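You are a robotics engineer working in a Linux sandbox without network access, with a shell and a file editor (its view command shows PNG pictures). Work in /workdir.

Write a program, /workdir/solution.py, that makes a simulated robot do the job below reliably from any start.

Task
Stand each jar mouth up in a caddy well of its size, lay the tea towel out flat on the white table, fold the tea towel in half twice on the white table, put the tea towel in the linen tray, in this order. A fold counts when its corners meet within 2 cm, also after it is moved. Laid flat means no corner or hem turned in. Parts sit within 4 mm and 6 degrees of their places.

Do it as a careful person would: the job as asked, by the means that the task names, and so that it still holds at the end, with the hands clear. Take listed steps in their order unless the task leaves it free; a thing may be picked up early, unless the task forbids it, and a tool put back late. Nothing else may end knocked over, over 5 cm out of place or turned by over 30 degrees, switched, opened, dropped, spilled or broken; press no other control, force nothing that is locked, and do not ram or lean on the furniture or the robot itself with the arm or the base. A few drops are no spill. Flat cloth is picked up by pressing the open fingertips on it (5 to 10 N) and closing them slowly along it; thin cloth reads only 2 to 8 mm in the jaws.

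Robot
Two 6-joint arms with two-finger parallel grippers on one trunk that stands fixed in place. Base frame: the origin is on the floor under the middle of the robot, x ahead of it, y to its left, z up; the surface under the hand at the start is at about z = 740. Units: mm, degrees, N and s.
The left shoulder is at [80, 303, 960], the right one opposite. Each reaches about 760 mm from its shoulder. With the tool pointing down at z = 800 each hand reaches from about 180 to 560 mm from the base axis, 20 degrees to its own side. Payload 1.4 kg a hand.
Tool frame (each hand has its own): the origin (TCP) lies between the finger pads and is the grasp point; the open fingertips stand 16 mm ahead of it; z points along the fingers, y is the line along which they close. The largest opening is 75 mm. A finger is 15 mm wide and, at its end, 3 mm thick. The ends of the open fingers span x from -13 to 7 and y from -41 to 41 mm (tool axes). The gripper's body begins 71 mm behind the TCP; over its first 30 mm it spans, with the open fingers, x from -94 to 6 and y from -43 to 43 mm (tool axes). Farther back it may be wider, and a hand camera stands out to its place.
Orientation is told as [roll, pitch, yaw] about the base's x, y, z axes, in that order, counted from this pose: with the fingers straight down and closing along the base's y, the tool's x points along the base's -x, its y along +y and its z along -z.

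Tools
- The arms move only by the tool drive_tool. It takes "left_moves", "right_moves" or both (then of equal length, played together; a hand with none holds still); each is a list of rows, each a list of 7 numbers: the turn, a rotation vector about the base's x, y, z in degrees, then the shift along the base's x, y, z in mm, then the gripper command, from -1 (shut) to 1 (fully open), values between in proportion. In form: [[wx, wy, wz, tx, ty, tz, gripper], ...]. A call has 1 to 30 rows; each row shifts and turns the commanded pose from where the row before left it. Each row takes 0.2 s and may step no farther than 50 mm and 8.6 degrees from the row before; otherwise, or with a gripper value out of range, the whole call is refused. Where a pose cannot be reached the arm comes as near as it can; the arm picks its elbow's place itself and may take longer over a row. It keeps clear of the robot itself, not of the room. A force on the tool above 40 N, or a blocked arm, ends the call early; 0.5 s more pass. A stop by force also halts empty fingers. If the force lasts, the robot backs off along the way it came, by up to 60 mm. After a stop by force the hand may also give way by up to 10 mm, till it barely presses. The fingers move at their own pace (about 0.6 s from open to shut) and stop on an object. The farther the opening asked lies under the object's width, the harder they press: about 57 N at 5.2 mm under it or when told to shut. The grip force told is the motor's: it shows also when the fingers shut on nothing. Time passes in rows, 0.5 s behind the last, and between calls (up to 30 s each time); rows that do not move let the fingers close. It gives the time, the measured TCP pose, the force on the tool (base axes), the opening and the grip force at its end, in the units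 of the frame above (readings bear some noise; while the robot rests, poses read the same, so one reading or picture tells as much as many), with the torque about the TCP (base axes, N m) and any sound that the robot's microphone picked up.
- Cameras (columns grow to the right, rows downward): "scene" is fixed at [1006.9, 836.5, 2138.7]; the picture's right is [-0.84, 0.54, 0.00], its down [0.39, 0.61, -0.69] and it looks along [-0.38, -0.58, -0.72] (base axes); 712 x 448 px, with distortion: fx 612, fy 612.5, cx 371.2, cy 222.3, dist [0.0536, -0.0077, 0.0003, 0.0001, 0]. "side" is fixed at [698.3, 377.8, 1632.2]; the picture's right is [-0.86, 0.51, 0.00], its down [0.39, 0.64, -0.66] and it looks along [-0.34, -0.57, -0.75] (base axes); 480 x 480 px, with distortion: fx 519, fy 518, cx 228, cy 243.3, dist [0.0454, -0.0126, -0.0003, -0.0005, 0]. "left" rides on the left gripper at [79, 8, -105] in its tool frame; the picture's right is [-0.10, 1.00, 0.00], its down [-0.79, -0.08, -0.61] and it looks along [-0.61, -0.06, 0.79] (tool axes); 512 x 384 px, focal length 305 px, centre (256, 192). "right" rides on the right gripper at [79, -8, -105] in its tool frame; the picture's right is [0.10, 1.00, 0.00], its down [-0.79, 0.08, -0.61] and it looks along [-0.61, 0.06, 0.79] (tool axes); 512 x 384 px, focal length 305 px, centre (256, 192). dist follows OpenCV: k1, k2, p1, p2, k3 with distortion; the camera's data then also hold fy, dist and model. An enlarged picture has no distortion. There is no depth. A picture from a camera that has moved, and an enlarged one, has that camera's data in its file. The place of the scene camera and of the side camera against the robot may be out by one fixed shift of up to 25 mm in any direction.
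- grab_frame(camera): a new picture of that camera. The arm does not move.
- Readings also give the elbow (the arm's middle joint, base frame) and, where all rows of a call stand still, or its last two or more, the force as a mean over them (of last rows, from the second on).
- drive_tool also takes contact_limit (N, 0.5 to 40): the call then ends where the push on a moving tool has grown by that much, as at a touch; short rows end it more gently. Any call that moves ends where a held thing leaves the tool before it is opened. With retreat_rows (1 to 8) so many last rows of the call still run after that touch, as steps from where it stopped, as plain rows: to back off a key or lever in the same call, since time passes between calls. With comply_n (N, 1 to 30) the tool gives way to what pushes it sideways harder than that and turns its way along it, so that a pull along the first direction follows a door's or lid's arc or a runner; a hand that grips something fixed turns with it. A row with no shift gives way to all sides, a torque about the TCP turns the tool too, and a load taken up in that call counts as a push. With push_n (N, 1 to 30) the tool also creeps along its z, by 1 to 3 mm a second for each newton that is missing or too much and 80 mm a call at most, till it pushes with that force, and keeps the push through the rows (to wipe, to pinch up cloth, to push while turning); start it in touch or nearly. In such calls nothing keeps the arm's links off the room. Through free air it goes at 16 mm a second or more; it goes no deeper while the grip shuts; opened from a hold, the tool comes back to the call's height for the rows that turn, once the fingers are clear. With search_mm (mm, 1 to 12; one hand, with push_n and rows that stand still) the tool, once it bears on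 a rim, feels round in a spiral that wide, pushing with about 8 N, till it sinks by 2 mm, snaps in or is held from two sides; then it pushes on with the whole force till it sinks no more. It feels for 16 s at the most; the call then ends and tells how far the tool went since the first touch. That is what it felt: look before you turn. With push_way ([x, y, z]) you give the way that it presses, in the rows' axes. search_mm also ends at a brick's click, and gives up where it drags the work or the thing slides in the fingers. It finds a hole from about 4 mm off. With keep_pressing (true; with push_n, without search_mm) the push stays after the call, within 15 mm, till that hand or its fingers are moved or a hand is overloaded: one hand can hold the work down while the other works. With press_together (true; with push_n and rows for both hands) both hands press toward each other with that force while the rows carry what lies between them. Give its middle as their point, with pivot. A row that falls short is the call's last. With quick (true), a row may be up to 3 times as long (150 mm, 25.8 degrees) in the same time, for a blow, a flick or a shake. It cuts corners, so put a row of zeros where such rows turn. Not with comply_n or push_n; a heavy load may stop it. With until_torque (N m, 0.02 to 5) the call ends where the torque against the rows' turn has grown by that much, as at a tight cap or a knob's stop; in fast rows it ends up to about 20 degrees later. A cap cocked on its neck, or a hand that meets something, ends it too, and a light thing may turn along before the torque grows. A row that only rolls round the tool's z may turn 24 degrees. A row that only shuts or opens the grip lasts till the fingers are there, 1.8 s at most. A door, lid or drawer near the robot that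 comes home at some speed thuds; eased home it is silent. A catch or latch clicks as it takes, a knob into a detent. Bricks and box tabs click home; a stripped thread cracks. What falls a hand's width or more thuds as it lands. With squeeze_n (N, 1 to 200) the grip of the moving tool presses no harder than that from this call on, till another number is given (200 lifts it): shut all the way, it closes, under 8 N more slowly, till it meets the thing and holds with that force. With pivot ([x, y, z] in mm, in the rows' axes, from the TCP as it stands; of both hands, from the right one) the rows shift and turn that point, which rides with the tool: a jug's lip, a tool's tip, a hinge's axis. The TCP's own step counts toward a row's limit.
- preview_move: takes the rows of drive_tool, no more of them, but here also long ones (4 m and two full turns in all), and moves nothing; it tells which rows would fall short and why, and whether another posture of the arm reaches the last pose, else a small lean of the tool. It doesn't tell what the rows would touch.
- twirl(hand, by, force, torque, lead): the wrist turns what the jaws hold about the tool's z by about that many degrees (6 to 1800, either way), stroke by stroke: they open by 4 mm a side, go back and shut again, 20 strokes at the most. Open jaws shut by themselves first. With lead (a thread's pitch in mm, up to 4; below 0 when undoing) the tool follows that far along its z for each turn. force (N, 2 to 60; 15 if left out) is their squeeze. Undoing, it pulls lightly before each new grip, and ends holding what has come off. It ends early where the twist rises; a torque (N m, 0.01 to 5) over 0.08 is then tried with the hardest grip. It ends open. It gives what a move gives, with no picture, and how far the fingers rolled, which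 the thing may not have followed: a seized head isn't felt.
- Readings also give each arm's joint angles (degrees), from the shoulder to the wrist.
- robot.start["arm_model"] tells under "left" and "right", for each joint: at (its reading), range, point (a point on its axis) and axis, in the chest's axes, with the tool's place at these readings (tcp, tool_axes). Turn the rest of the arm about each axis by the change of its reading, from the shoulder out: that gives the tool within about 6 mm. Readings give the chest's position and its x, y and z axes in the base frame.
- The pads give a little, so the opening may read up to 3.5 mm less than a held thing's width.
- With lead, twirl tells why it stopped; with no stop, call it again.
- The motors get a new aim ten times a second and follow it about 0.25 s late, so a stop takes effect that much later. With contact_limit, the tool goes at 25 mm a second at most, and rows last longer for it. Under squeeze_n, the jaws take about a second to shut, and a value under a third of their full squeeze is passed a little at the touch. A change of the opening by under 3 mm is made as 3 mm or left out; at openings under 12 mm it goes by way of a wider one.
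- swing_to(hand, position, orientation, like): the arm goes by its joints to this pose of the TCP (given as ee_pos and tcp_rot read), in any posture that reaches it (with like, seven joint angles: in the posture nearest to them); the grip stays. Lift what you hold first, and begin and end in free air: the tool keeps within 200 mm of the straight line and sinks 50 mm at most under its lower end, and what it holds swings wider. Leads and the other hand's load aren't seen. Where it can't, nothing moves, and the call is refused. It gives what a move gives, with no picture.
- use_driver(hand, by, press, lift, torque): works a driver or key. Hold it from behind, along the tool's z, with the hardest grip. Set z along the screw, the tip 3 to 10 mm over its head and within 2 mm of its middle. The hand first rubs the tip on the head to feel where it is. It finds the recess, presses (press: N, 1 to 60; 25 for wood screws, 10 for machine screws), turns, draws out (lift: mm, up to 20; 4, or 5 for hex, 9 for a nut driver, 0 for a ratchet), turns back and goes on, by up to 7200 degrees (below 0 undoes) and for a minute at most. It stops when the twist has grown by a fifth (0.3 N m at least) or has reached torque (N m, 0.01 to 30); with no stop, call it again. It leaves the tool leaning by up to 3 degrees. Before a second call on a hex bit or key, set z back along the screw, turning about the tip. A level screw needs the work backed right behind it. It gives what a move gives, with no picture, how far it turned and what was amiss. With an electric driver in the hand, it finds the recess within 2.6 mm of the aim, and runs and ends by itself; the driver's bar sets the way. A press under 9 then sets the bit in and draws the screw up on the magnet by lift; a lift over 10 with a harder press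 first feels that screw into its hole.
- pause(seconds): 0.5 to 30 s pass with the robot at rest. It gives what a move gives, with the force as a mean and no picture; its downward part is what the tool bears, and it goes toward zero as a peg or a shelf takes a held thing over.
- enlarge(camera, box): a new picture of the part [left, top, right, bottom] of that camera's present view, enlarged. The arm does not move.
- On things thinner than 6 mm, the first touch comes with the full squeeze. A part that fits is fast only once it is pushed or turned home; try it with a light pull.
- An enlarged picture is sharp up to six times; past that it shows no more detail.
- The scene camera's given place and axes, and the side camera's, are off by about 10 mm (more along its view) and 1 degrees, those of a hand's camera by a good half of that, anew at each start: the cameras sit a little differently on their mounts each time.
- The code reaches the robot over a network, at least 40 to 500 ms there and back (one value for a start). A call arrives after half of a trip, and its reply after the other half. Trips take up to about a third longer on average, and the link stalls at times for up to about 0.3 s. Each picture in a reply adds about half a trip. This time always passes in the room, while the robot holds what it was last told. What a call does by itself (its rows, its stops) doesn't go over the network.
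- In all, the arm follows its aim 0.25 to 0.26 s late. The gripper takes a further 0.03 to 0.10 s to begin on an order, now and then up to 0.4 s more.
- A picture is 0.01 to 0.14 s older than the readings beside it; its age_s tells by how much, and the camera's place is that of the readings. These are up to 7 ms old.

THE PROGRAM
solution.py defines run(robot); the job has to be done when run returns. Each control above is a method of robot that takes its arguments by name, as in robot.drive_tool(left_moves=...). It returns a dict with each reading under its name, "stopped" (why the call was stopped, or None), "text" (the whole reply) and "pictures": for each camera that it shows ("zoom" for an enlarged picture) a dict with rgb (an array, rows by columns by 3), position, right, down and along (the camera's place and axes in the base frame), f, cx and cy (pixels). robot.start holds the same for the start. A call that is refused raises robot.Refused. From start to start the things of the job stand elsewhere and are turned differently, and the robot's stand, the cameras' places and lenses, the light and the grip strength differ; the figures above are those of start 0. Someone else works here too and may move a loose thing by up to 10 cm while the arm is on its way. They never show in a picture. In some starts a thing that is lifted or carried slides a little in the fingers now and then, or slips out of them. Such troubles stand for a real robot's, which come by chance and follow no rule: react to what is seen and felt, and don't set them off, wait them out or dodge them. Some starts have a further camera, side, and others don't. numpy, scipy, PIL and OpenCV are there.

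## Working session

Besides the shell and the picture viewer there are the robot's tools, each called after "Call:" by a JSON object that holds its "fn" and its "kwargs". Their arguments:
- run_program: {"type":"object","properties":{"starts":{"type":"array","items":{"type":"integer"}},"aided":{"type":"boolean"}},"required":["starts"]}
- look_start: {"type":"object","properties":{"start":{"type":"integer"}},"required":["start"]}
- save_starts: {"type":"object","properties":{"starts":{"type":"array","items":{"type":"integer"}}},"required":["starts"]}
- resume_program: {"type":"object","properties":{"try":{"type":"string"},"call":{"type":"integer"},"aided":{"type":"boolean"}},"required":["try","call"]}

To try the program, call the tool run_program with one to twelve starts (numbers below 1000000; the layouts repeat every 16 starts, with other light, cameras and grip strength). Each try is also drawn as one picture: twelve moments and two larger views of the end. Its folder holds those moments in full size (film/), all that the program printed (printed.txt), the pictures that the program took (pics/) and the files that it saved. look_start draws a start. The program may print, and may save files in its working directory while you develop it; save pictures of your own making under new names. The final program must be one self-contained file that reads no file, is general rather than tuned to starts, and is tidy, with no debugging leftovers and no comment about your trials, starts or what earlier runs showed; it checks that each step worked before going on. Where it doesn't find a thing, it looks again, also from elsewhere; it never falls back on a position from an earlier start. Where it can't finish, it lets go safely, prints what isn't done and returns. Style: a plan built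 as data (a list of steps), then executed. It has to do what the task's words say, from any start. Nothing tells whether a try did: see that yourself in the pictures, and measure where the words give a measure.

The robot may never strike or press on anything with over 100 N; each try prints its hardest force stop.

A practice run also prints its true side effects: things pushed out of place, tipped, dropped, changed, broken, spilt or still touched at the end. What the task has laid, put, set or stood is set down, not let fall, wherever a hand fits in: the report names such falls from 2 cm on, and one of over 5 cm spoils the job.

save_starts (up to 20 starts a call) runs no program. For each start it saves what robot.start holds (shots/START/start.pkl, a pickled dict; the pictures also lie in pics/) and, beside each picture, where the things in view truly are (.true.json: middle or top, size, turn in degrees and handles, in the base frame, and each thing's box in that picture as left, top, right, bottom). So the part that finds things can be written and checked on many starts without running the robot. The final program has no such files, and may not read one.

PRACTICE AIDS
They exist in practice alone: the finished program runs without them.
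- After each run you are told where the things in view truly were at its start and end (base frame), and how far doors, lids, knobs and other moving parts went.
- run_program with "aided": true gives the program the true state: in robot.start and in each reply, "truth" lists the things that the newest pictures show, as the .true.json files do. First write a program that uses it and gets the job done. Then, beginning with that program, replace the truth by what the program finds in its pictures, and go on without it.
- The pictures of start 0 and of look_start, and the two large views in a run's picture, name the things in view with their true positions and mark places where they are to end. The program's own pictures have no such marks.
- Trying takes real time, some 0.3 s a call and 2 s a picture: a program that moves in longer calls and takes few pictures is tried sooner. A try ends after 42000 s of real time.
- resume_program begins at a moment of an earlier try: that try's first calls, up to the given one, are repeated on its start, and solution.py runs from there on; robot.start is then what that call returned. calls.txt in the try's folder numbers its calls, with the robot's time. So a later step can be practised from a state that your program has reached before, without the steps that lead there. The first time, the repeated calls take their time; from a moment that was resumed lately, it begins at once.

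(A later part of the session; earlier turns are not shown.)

View /workdir/view/a.png

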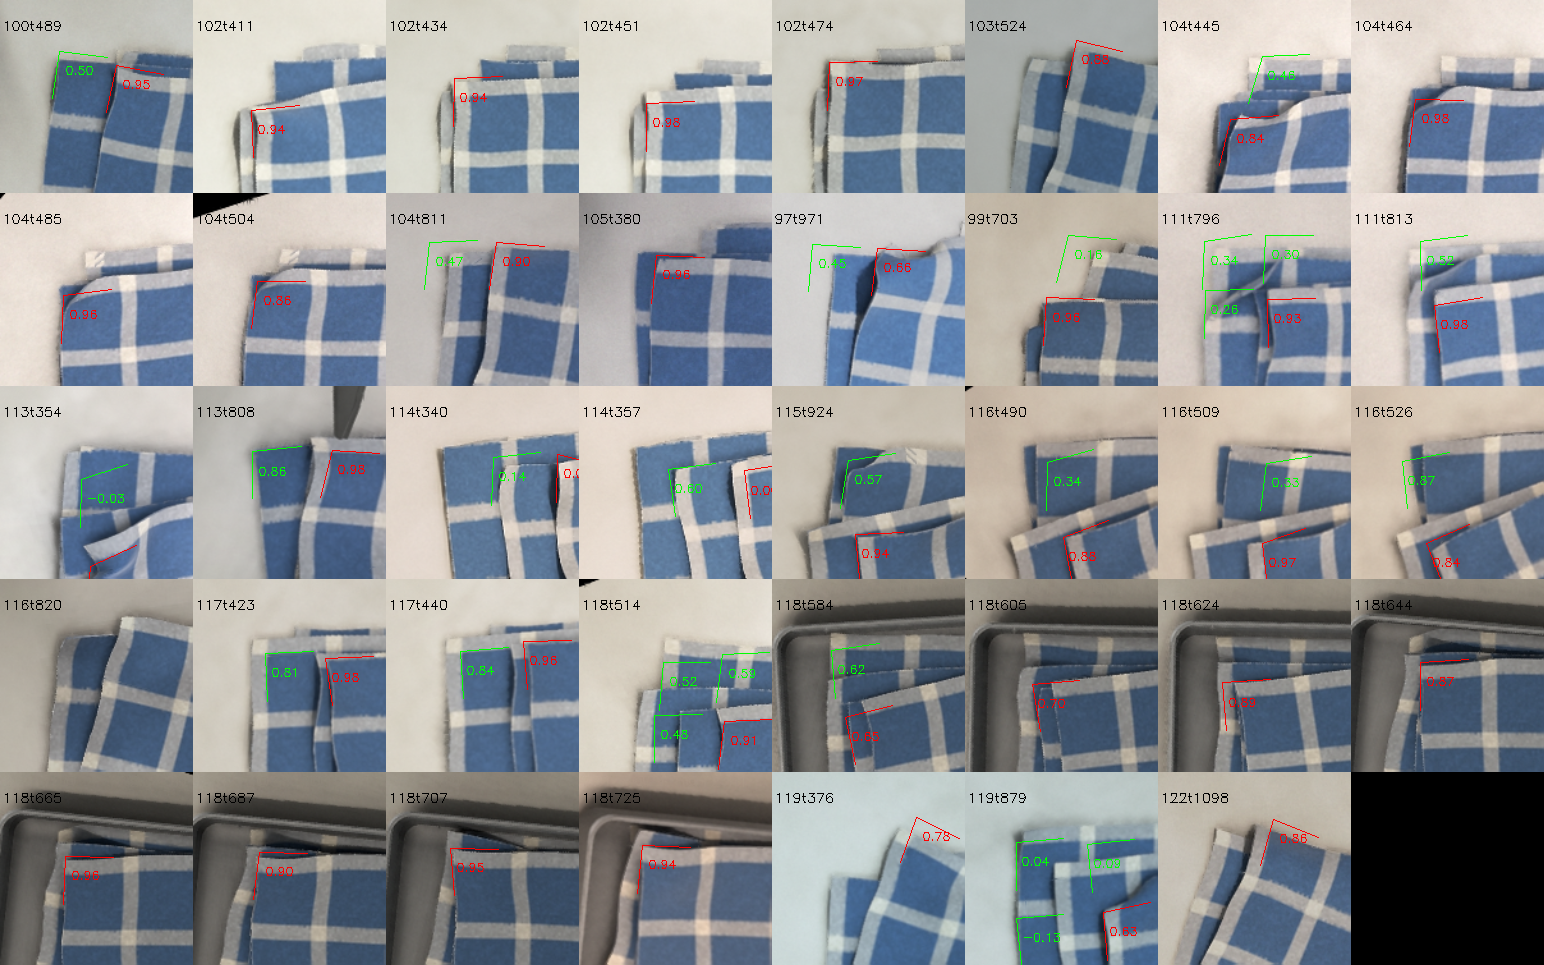

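```bash
cd /workdir; wc -l src/*; cat src/70*
```

```text
   111 src/00_head.py
   196 src/10_arm.py
   145 src/20_rig.py
   144 src/30_view.py
   250 src/35_calib.py
   162 src/40_find.py
   145 src/42_jars_see.py
    99 src/43_close.py
    85 src/45_room.py
   160 src/50_station.py
   178 src/55_survey.py
   119 src/60_jar_plan.py
   252 src/62_jar_move.py
   354 src/70_towel_see.py
   449 src/72_towel_haul.py
   530 src/74_towel_steps.py
    42 src/80_plan.py
  3421 total
# -------------------------------------------------------------------------------- seeing the towel

TOWEL_LENGTH, TOWEL_WIDTH, CLOTH_Z = 388.0, 310.0, TABLE_Z + 2
OUTLINE_STEP = 4.0
CHECK, STRIPE, LAYER = 39.3, 8.6, 2.0


def blue_cells(grid, view, shown, z=CLOTH_Z):
    """Those of the cells shown that are clearly bluer than the white table, with the stripes between them."""
    shade = np.log(grid.map(view, blur(view.rgb, 0.8), z) + 12)
    tint = shade[..., 2] - shade[..., 0]
    tint -= np.clip(np.percentile(np.append(tint[shown], 0), 25), -0.25, 0.08)
    level = np.clip(0.45 * np.median(np.append(tint[shown & (tint > 0.2)], 1)), 0.14, 0.22)
    blue = cv2.morphologyEx(np.uint8(shown & (tint > level)), cv2.MORPH_OPEN, disc(1))
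    return cv2.morphologyEx(blue, cv2.MORPH_CLOSE, disc(7))


def shaded_cells(grid, eye, box, top):
    """The cells of the table that a box covers or hides from an eye."""
    corners = at_height(box.corners, top)
    shadow = eye + (corners - eye) * (eye[2] - TABLE_Z) / max(eye[2] - top, 20)
    hull = cv2.convexHull(grid.to_cells(np.vstack([corners, shadow])).astype(np.int32))
    return cv2.fillConvexPoly(np.zeros(grid.points.shape[:2], np.uint8), hull, 1) > 0


def thread_directions(colours):
    """The direction of the towel's check in each cell, as a complex number of four times its angle."""
    down, right = np.gradient(blur(np.log(colours[..., 0] + 20), 1.0))
    slope = right + 1j * down
    return slope ** 4 / (abs(slope) ** 3 + 1e-9)


def cloth_and_bare(room, grid, view):
    """The cells in which a view shows the towel, and those in which it shows that the towel is not."""
    shown = grid.shown(view, CLOTH_Z) & ~shaded_cells(grid, view.position, room.caddy, SAFE_HEIGHT)
    blue = blue_cells(grid, view, shown & (room.table.outside(grid.points) < -5))
    return blue, cv2.erode(np.uint8(shown), disc(3)) & (1 - blue)


def cloth_points(room, view, middle):
    """Where a close view shows cloth round a point: what is blue, and what lies within the sharp edges near that."""
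    grid, z = Grid(middle, 65, 0.5), middle[2]
    shown, colours = grid.shown(view, z) & (room.table.outside(grid.points) < -3), grid.map(view, np.float32(view.rgb), z)
    blue, shade = blue_cells(grid, view, shown, z), np.log(colours + 12)
    if not blue.any():
        raise Trouble("a corner of the tea towel is not in sight")
    plain = (cv2.erode(np.uint8(shown), disc(8)) > 0) & (abs(room.tray.outside(grid.points)) > 9)
    sharpness = np.hypot(*np.gradient(blur(shade, 1) - blur(shade, 3), axis=(0, 1))).max(axis=-1)
    edges = plain & (sharpness > max(5 * np.percentile(sharpness[shown], 25), 0.004))
    edged = cv2.morphologyEx(edges & cv2.dilate(blue, disc(30)) | blue, cv2.MORPH_CLOSE, disc(10))
    lit = colours[..., 2] > 0.75 * np.median(colours[blue > 0, 2])
    cloth = cv2.morphologyEx(cv2.erode(edged, disc(3)) & lit | blue, cv2.MORPH_OPEN, disc(3))
    labels = cv2.connectedComponents(cv2.dilate(cloth, disc(2)))[1]
    return at_height(grid.points[(labels == np.bincount(labels[blue > 0]).argmax()) & (cloth > 0)], z)


def kept_apart(points, distance):
    """Those of some points that keep a distance from all that are taken before them."""
    taken = []
    for point in points:
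        if all(norm(point - other) > distance for other in taken):
            taken.append(point)
    return taken


def side_lengths(corners):
    return norm(np.roll(corners, -1, axis=0) - corners)


def evenly_spaced(ring):
    ring = np.vstack([ring, ring[0]])
    way = np.concatenate([[0], np.cumsum(norm(np.diff(ring, axis=0)))])
    return resample(ring, way, np.arange(0, way[-1] + 1e-6, OUTLINE_STEP))


def with_pale_border(outline, views):
    """The outline of the blue, widened as far as the stripes that cross it go on."""
    def smooth(values, length):
        return gaussian_filter1d(values, length / OUTLINE_STEP, axis=0, mode="wrap")

    outline, offsets = smooth(outline, 3), np.arange(-5.0, 14)
    normals = left_of(unit(np.roll(outline, 3, axis=0) - np.roll(outline, -3, axis=0)))
    points = at_height(outline[:, None] + offsets[:, None] * normals[:, None], CLOTH_Z)
    echo = np.zeros(points.shape[:2])
    for view in views:
        red = sample(np.where(view.unhidden(), np.log(view.rgb[..., 0] + np.float32(20)), np.nan), view.project(points))
        stripes = red - smooth(red, 10)
        echo += np.where(np.isfinite(stripes).all(axis=1, keepdims=True), stripes * stripes[:, :1], 0)
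    echo = smooth(echo, 14)
    border = np.minimum.accumulate(echo > 0.3 * echo[:, :1], axis=1).sum(axis=1) + offsets[0] - 1
    return evenly_spaced(outline + median_filter(np.maximum(border, 0), 21, mode="wrap")[:, None] * normals)


@dataclass
class Hem:
    """A straight stretch of the outline; `flaw` tells by how much it is unlike a whole side of the towel."""
    start: np.ndarray
    end: np.ndarray
    alignment: float
    flaw: float


@dataclass
class Patch:
    """The uppermost cloth within `half` of a spot, which counts from a corner along its two hems.

    The check ends in a pale stripe at those hems that face the way `pale`, and in blue at the others.
    """
    corner: np.ndarray
    hems: np.ndarray
    pale: np.ndarray
    spot: tuple = (26, 26)
    half: int = 48

    def own(self, points):
        return (points - self.corner) @ np.linalg.pinv(self.hems)

    def shifted(self, own):
        return replace(self, corner=self.corner + own @ self.hems)

    def check(self, own):
        """How blue the cloth is at places that count from the corner."""
        is_stripe = -own * np.sign(self.hems @ self.pale) % CHECK < STRIPE
        return blur(np.where(is_stripe, 0.3, 1).prod(axis=-1) * (own > 0).all(axis=-1), 1.2)

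    def tint(self, view):
        """How blue a view shows the patch, and where it shows it."""
        pixels = view.project(self.corner + (square(np.arange(-self.half, self.half + 1)) + self.spot) @ self.hems)
        shade = np.log(sample(blur(view.rgb, 0.6), pixels, 0) + 12)
        return shade[..., 2] - shade[..., 0], sample(view.unhidden(), pixels, 0) > 0.9

    def locate(self, view, reach=15):
        """How well a view shows the check near there (1 at best), and by how much it lies off."""
        check = self.check(square(np.arange(-self.half - reach, self.half + reach + 1)) + self.spot)
        tint, shown = self.tint(view)
        if (shown * check[reach:-reach, reach:-reach]).sum() < 500:
            return 0.0, np.zeros(3)
        match = np.nan_to_num(cv2.matchTemplate(check, tint, cv2.TM_CCOEFF_NORMED, mask=np.float32(shown)), posinf=0)
        return match.max(), (reach - np.array(np.unravel_index(match.argmax(), match.shape))[::-1]) @ self.hems

    def fitted(self, view, reach):
        """The patch turned, sheared and shifted onto the check that a view shows, and how well it then matches."""
        tint, shown = self.tint(view)
        down, right = np.gradient(blur(tint, 1.2))
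        slopes = ((right + 1j * down) ** 2)[cv2.erode(np.uint8(shown), disc(4)) > 0]
        turns = np.array([np.angle(family[abs(np.angle(family)) < 55 * DEG].sum()) / 2 for family in (-slopes, slopes)])
        hems = heading(turns + [0, np.pi / 2])[:, :2] @ self.hems
        turned = replace(self, corner=self.corner + self.spot @ (self.hems - hems), hems=hems)
        match, shift = turned.locate(view, reach)
        return replace(turned, corner=turned.corner + shift), match


@dataclass
class Ledge:
    """Cloth that sticks out by `width` from under the second hem of the top layer, at `place` along that hem."""
    top: Patch
    width: float
    place: float


class Corner:
    """A corner of the towel's outline, seen from close by."""

    def __init__(self, room, view, patch):
        self.view, self.points = view, cloth_points(room, view, patch.corner + 15 * patch.hems.sum(axis=0))
        own = patch.own(self.points)
        tips = own[(own @ heading(np.arange(25, 66, 10) * DEG)[:, :2].T).argmin(axis=0)]
        self.patch = replace(patch.shifted(tips.min(axis=0)), spot=(28, 28), half=26)
        self.notch = norm(self.patch.own(self.points)).min()

    def single_layer(self):
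        """The corner of the cloth that lies here, and by how much the outline is unlike that of one lying flat."""
        fits = [replace(self.patch, pale=signs @ self.patch.hems).fitted(self.view, 8) for signs in square([-1, 1]).reshape(4, 2)]
        flaws = []
        for patch, match in fits:
            own = patch.own(self.points)
            flaws.append(max(norm(own).min(), -2 - own[own.max(axis=1) < 45].min(initial=0), 50 * (0.75 - match)))
        return fits[np.argmin(flaws)][0], min(flaws)

    @cached_property
    def top_layer(self):
        """The corner of the uppermost layer, which is taken to lie less than a check inside that of the outline."""
        inner, _ = replace(self.patch.shifted(np.array([14, 14])), spot=(44, 44)).fitted(self.view, 20)
        start = inner.shifted(-CHECK * np.floor((self.patch.own(inner.corner) + 9) / CHECK))
        return replace(start, spot=self.patch.spot).fitted(self.view, 6)[0]

    def ledges(self):
        """The widest ledge near the corner beside each hem of the uppermost layer."""
        top, places = self.top_layer, np.arange(0, 52, 4)
        for patch in (top, replace(top, hems=top.hems[::-1])):
            inward, along = patch.own(self.points).T
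            widths = minimum_filter1d([-inward[abs(along - place) < 2].min(initial=0) for place in places], 5)[3:-2]
            best = (widths - 0.15 * places[3:-2]).argmax()
            yield Ledge(patch, widths[best], places[3 + best])


class Oblong:
    """The flat or folded towel, with its `ways`: that to the corner of its two pale hems and that to each crease.

    Its own x runs along its shorter sides, towards the last crease. The ways need only be roughly right.
    """

    def __init__(self, corners, ways):
        sides = np.roll(corners, -1, axis=0) - corners
        front = max((sides - np.roll(sides, 2, axis=0)) / 2, key=lambda side: unit(side) @ ways[-1] - norm(side) / 60)
        self.corners, self.middle, self.axes = corners, corners.mean(axis=0), turn_about(2, bearing(front))
        self.half = abs((corners - self.middle) @ self.axes).mean(axis=0)[:2]
        self.ways = ways @ turn_about(2, (len(ways) > 1) * (bearing(ways[-1]) - bearing(front)))
        self.pale, self.creases = self.ways[0], self.ways[1:]

    def moved(self, middle, axes):
        turn = self.axes @ axes.T
        return Oblong(middle + (self.corners - self.middle) @ turn, self.ways @ turn)

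    def loose_corners(self, floor):
        """Patches at the corners at which no crease ends."""
        return [Patch(at_height(corner, floor + LAYER * 2 ** len(self.creases)),
                      (self.axes * np.sign((self.middle - corner) @ self.axes)).T[:2], self.pale)
                for corner in self.corners if (self.creases @ (corner - self.middle) < 0).all()]


class Towel:
    """The towel's outline on the table, anticlockwise: where some view shows it and none shows bare table."""

    def __init__(self, room, views):
        self.room, self.views, self.grid = room, views, Grid(room.table.middle, 560, 2)
        grid = self.grid
        cloth, bare = np.max([cloth_and_bare(room, grid, view) for view in views], axis=0)
        blue = cv2.morphologyEx(cv2.morphologyEx(cloth & (1 - bare), cv2.MORPH_OPEN, disc(1)), cv2.MORPH_CLOSE, disc(7))
        contours, _ = cv2.findContours(blue, cv2.RETR_EXTERNAL, cv2.CHAIN_APPROX_NONE)
        contour = max(contours, key=cv2.contourArea, default=np.zeros((1, 1, 2), np.int32))[::-1, 0]
        self.share_seen = cv2.dilate(bare, disc(5))[contour[:, 1], contour[:, 0]].mean()
        self.outline = with_pale_border(evenly_spaced(at_height(grid.to_room(contour), TABLE_Z)), views)
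        self.openness = cv2.contourArea(np.float32(self.outline[:, :2])) / (TOWEL_LENGTH * TOWEL_WIDTH)
        self.mask = cv2.fillPoly(0 * blue, [np.rint(grid.to_cells(self.outline)).astype(np.int32)], 1)
        self.points = at_height(grid.points[self.mask > 0], TABLE_Z)
        self.middle, self.footprint = self.points.mean(axis=0), grid.points[::7, ::7][self.mask[::7, ::7] > 0]

    def has_moved(self, view):
        """Whether a fixed camera shows bare table where it last showed cloth, or the other way round."""
        earlier = [old for old in self.views if old.camera is view.camera]
        if not earlier:
            return False
        (cloth, bare), (was_cloth, was_bare) = (cloth_and_bare(self.room, self.grid, each) for each in (view, earlier[-1]))
        changed = cloth & cv2.erode(was_bare, disc(3)) | bare & cv2.erode(was_cloth, disc(3))
        return (cv2.morphologyEx(changed, cv2.MORPH_OPEN, disc(1)) & cv2.dilate(self.mask, disc(40))).sum() > 300

    @property
    def sides(self):
        """The lengths of the sides, in two pairs of a short and a long one."""
        return np.sort(side_lengths(self.corners).reshape(2, 2))

    @property
    def raggedness(self):
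        """How far the outline strays from the four-sided figure that fits it."""
        sides = np.linspace(self.corners, np.roll(self.corners, -1, axis=0), 80).reshape(-1, 1, 3)
        distances = norm(sides - self.outline)
        return max(distances.min(axis=0).max(), distances.min(axis=1).max())

    def outward(self, point, reach):
        """The way out of the cloth that lies within reach of a point of the outline."""
        return unit(point - self.points[norm(self.points - point) < reach].mean(axis=0))

    def tips(self):
        """The points of the outline that stand out most, the farthest first."""
        return kept_apart(self.outline[np.argsort(-norm(self.outline - self.middle))], 110)

    def hems(self):
        """The straight stretches of the outline, with how well each runs along the check."""
        count, spans = len(self.outline), np.arange(int(1.4 * TOWEL_LENGTH / OUTLINE_STEP))
        ahead = self.outline[(np.arange(count)[:, None] + spans) % count] - self.outline[:, None]
        bulge = np.tril(abs(left_of(unit(ahead)) @ np.swapaxes(ahead, 1, 2))).max(axis=2)
        merit = (norm(ahead) - 3 * bulge) * (bulge < 3 + 0.04 * norm(ahead))
        threads, hems = self.grid.merge(self.views, CLOTH_Z, thread_directions)[self.mask > 0], []
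        while merit.max() > 110:
            first, span = np.unravel_index(merit.argmax(), merit.shape)
            start, along, length = self.outline[first], unit(ahead[first, span]), norm(ahead[first, span])
            offset = (np.arange(count)[:, None] - first) % count
            merit[(offset < span - 3) | (offset + spans > count + 3)] = 0
            x, y = (self.points - start) @ along, (self.points - start) @ left_of(along)
            band = threads[(x > 0) & (x < length) & (y > bulge[first, span] + 5) & (y < 70)]
            alignment = (band.sum() * np.exp(-4j * bearing(along))).real / (abs(band).sum() + 1e-9)
            overhang = np.ptp(np.append(x[y < 60], [0, length])) - length
            shortfall = min(abs(length + 8 - side) for side in (TOWEL_WIDTH, TOWEL_LENGTH))
            hems.append(Hem(start, start + length * along, alignment, overhang + shortfall))
        return hems

    @cached_property
    def corners(self):
        """The corners, anticlockwise, of the four-sided figure that fits the outline."""
        corners = at_height(cv2.boxPoints(cv2.minAreaRect(np.float32(self.outline[:, :2]))), TABLE_Z)
        for _ in range(3):
            normals = left_of(unit(np.roll(corners, -1, axis=0) - corners))
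            nearest = abs(self.outline @ normals.T - (corners * normals).sum(axis=1)).argmin(axis=1)
            if np.bincount(nearest, minlength=4).min() < 5:
                break
            lines = np.array([cv2.fitLine(np.float32(self.outline[nearest == side, :2]), cv2.DIST_HUBER, 0, 0.01, 0.01)
                              for side in range(4)])[..., 0]
            lines = np.cross(at_height(lines[:, 2:], 1.0), at_height(lines, 0.0))
            crossings = np.cross(np.roll(lines, 1, axis=0), lines)
            if abs(crossings[:, 2]).min() < 0.7:
                break
            corners = at_height(crossings / crossings[:, 2:], TABLE_Z)
        return corners


def see_towel(station, near=None):
    """Looks for the towel around some points, and all over the table if it is not wholly there."""
    room, views = station.room, []
    for attempt in range(4):
        points = table_points(room.table, 45)
        if near is not None:
            points = points[norm(points[:, None, :2] - near[:, :2]).min(axis=1) < 70]
        views += station.overlook(station.arms, points)
        if attempt == 1:
            station.park(showing=points)
        if attempt < 2:
            views += station.watch(surroundings(points, 40))
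        towel = Towel(room, views)
        near = towel.footprint if towel.openness > 0.1 else None
        if near is not None and towel.share_seen > 0.98 - 0.15 * attempt:
            room.towel = near
            return towel
    raise Trouble("the tea towel is not in sight")


def close_views(station, point):
    """Enlarged views of a point, one by one: from the nearer hand, from the other one and from the fixed cameras."""
    for arm in sorted(station.arms, key=lambda arm: norm(point - arm.base)):
        station.park(station.rig.other(arm))
        yield from station.overlook([arm], surroundings(point, 45), enlarged=True)
    station.park(showing=point[None])
    yield from station.watch(surroundings(point, 75))


def see_corner(station, patch):
    for view in close_views(station, patch.corner + 25 * patch.hems.sum(axis=0)):
        if patch.tint(view)[1].mean() > 0.9:
            return Corner(station.room, view, patch)
    raise Trouble("a corner of the tea towel is not in sight")


@lru_cache(maxsize=1)
def single_corners(station, towel):
    """The four corners of the open towel, each with its flaw; those that are plainly turned in are not looked at."""
    found, corners = [], at_height(towel.corners, CLOTH_Z)
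    for index in np.argsort(corners[:, 1]):
        hems = unit(corners[[index - 3, index - 1]] - corners[index])
        patch = Patch(corners[index], hems, hems.sum(axis=0))
        found.append((patch, 28.0))
        if norm(towel.outline - patch.corner).min() < 22:
            with suppress(Trouble):
                found[-1] = see_corner(station, patch).single_layer()
    return found
```

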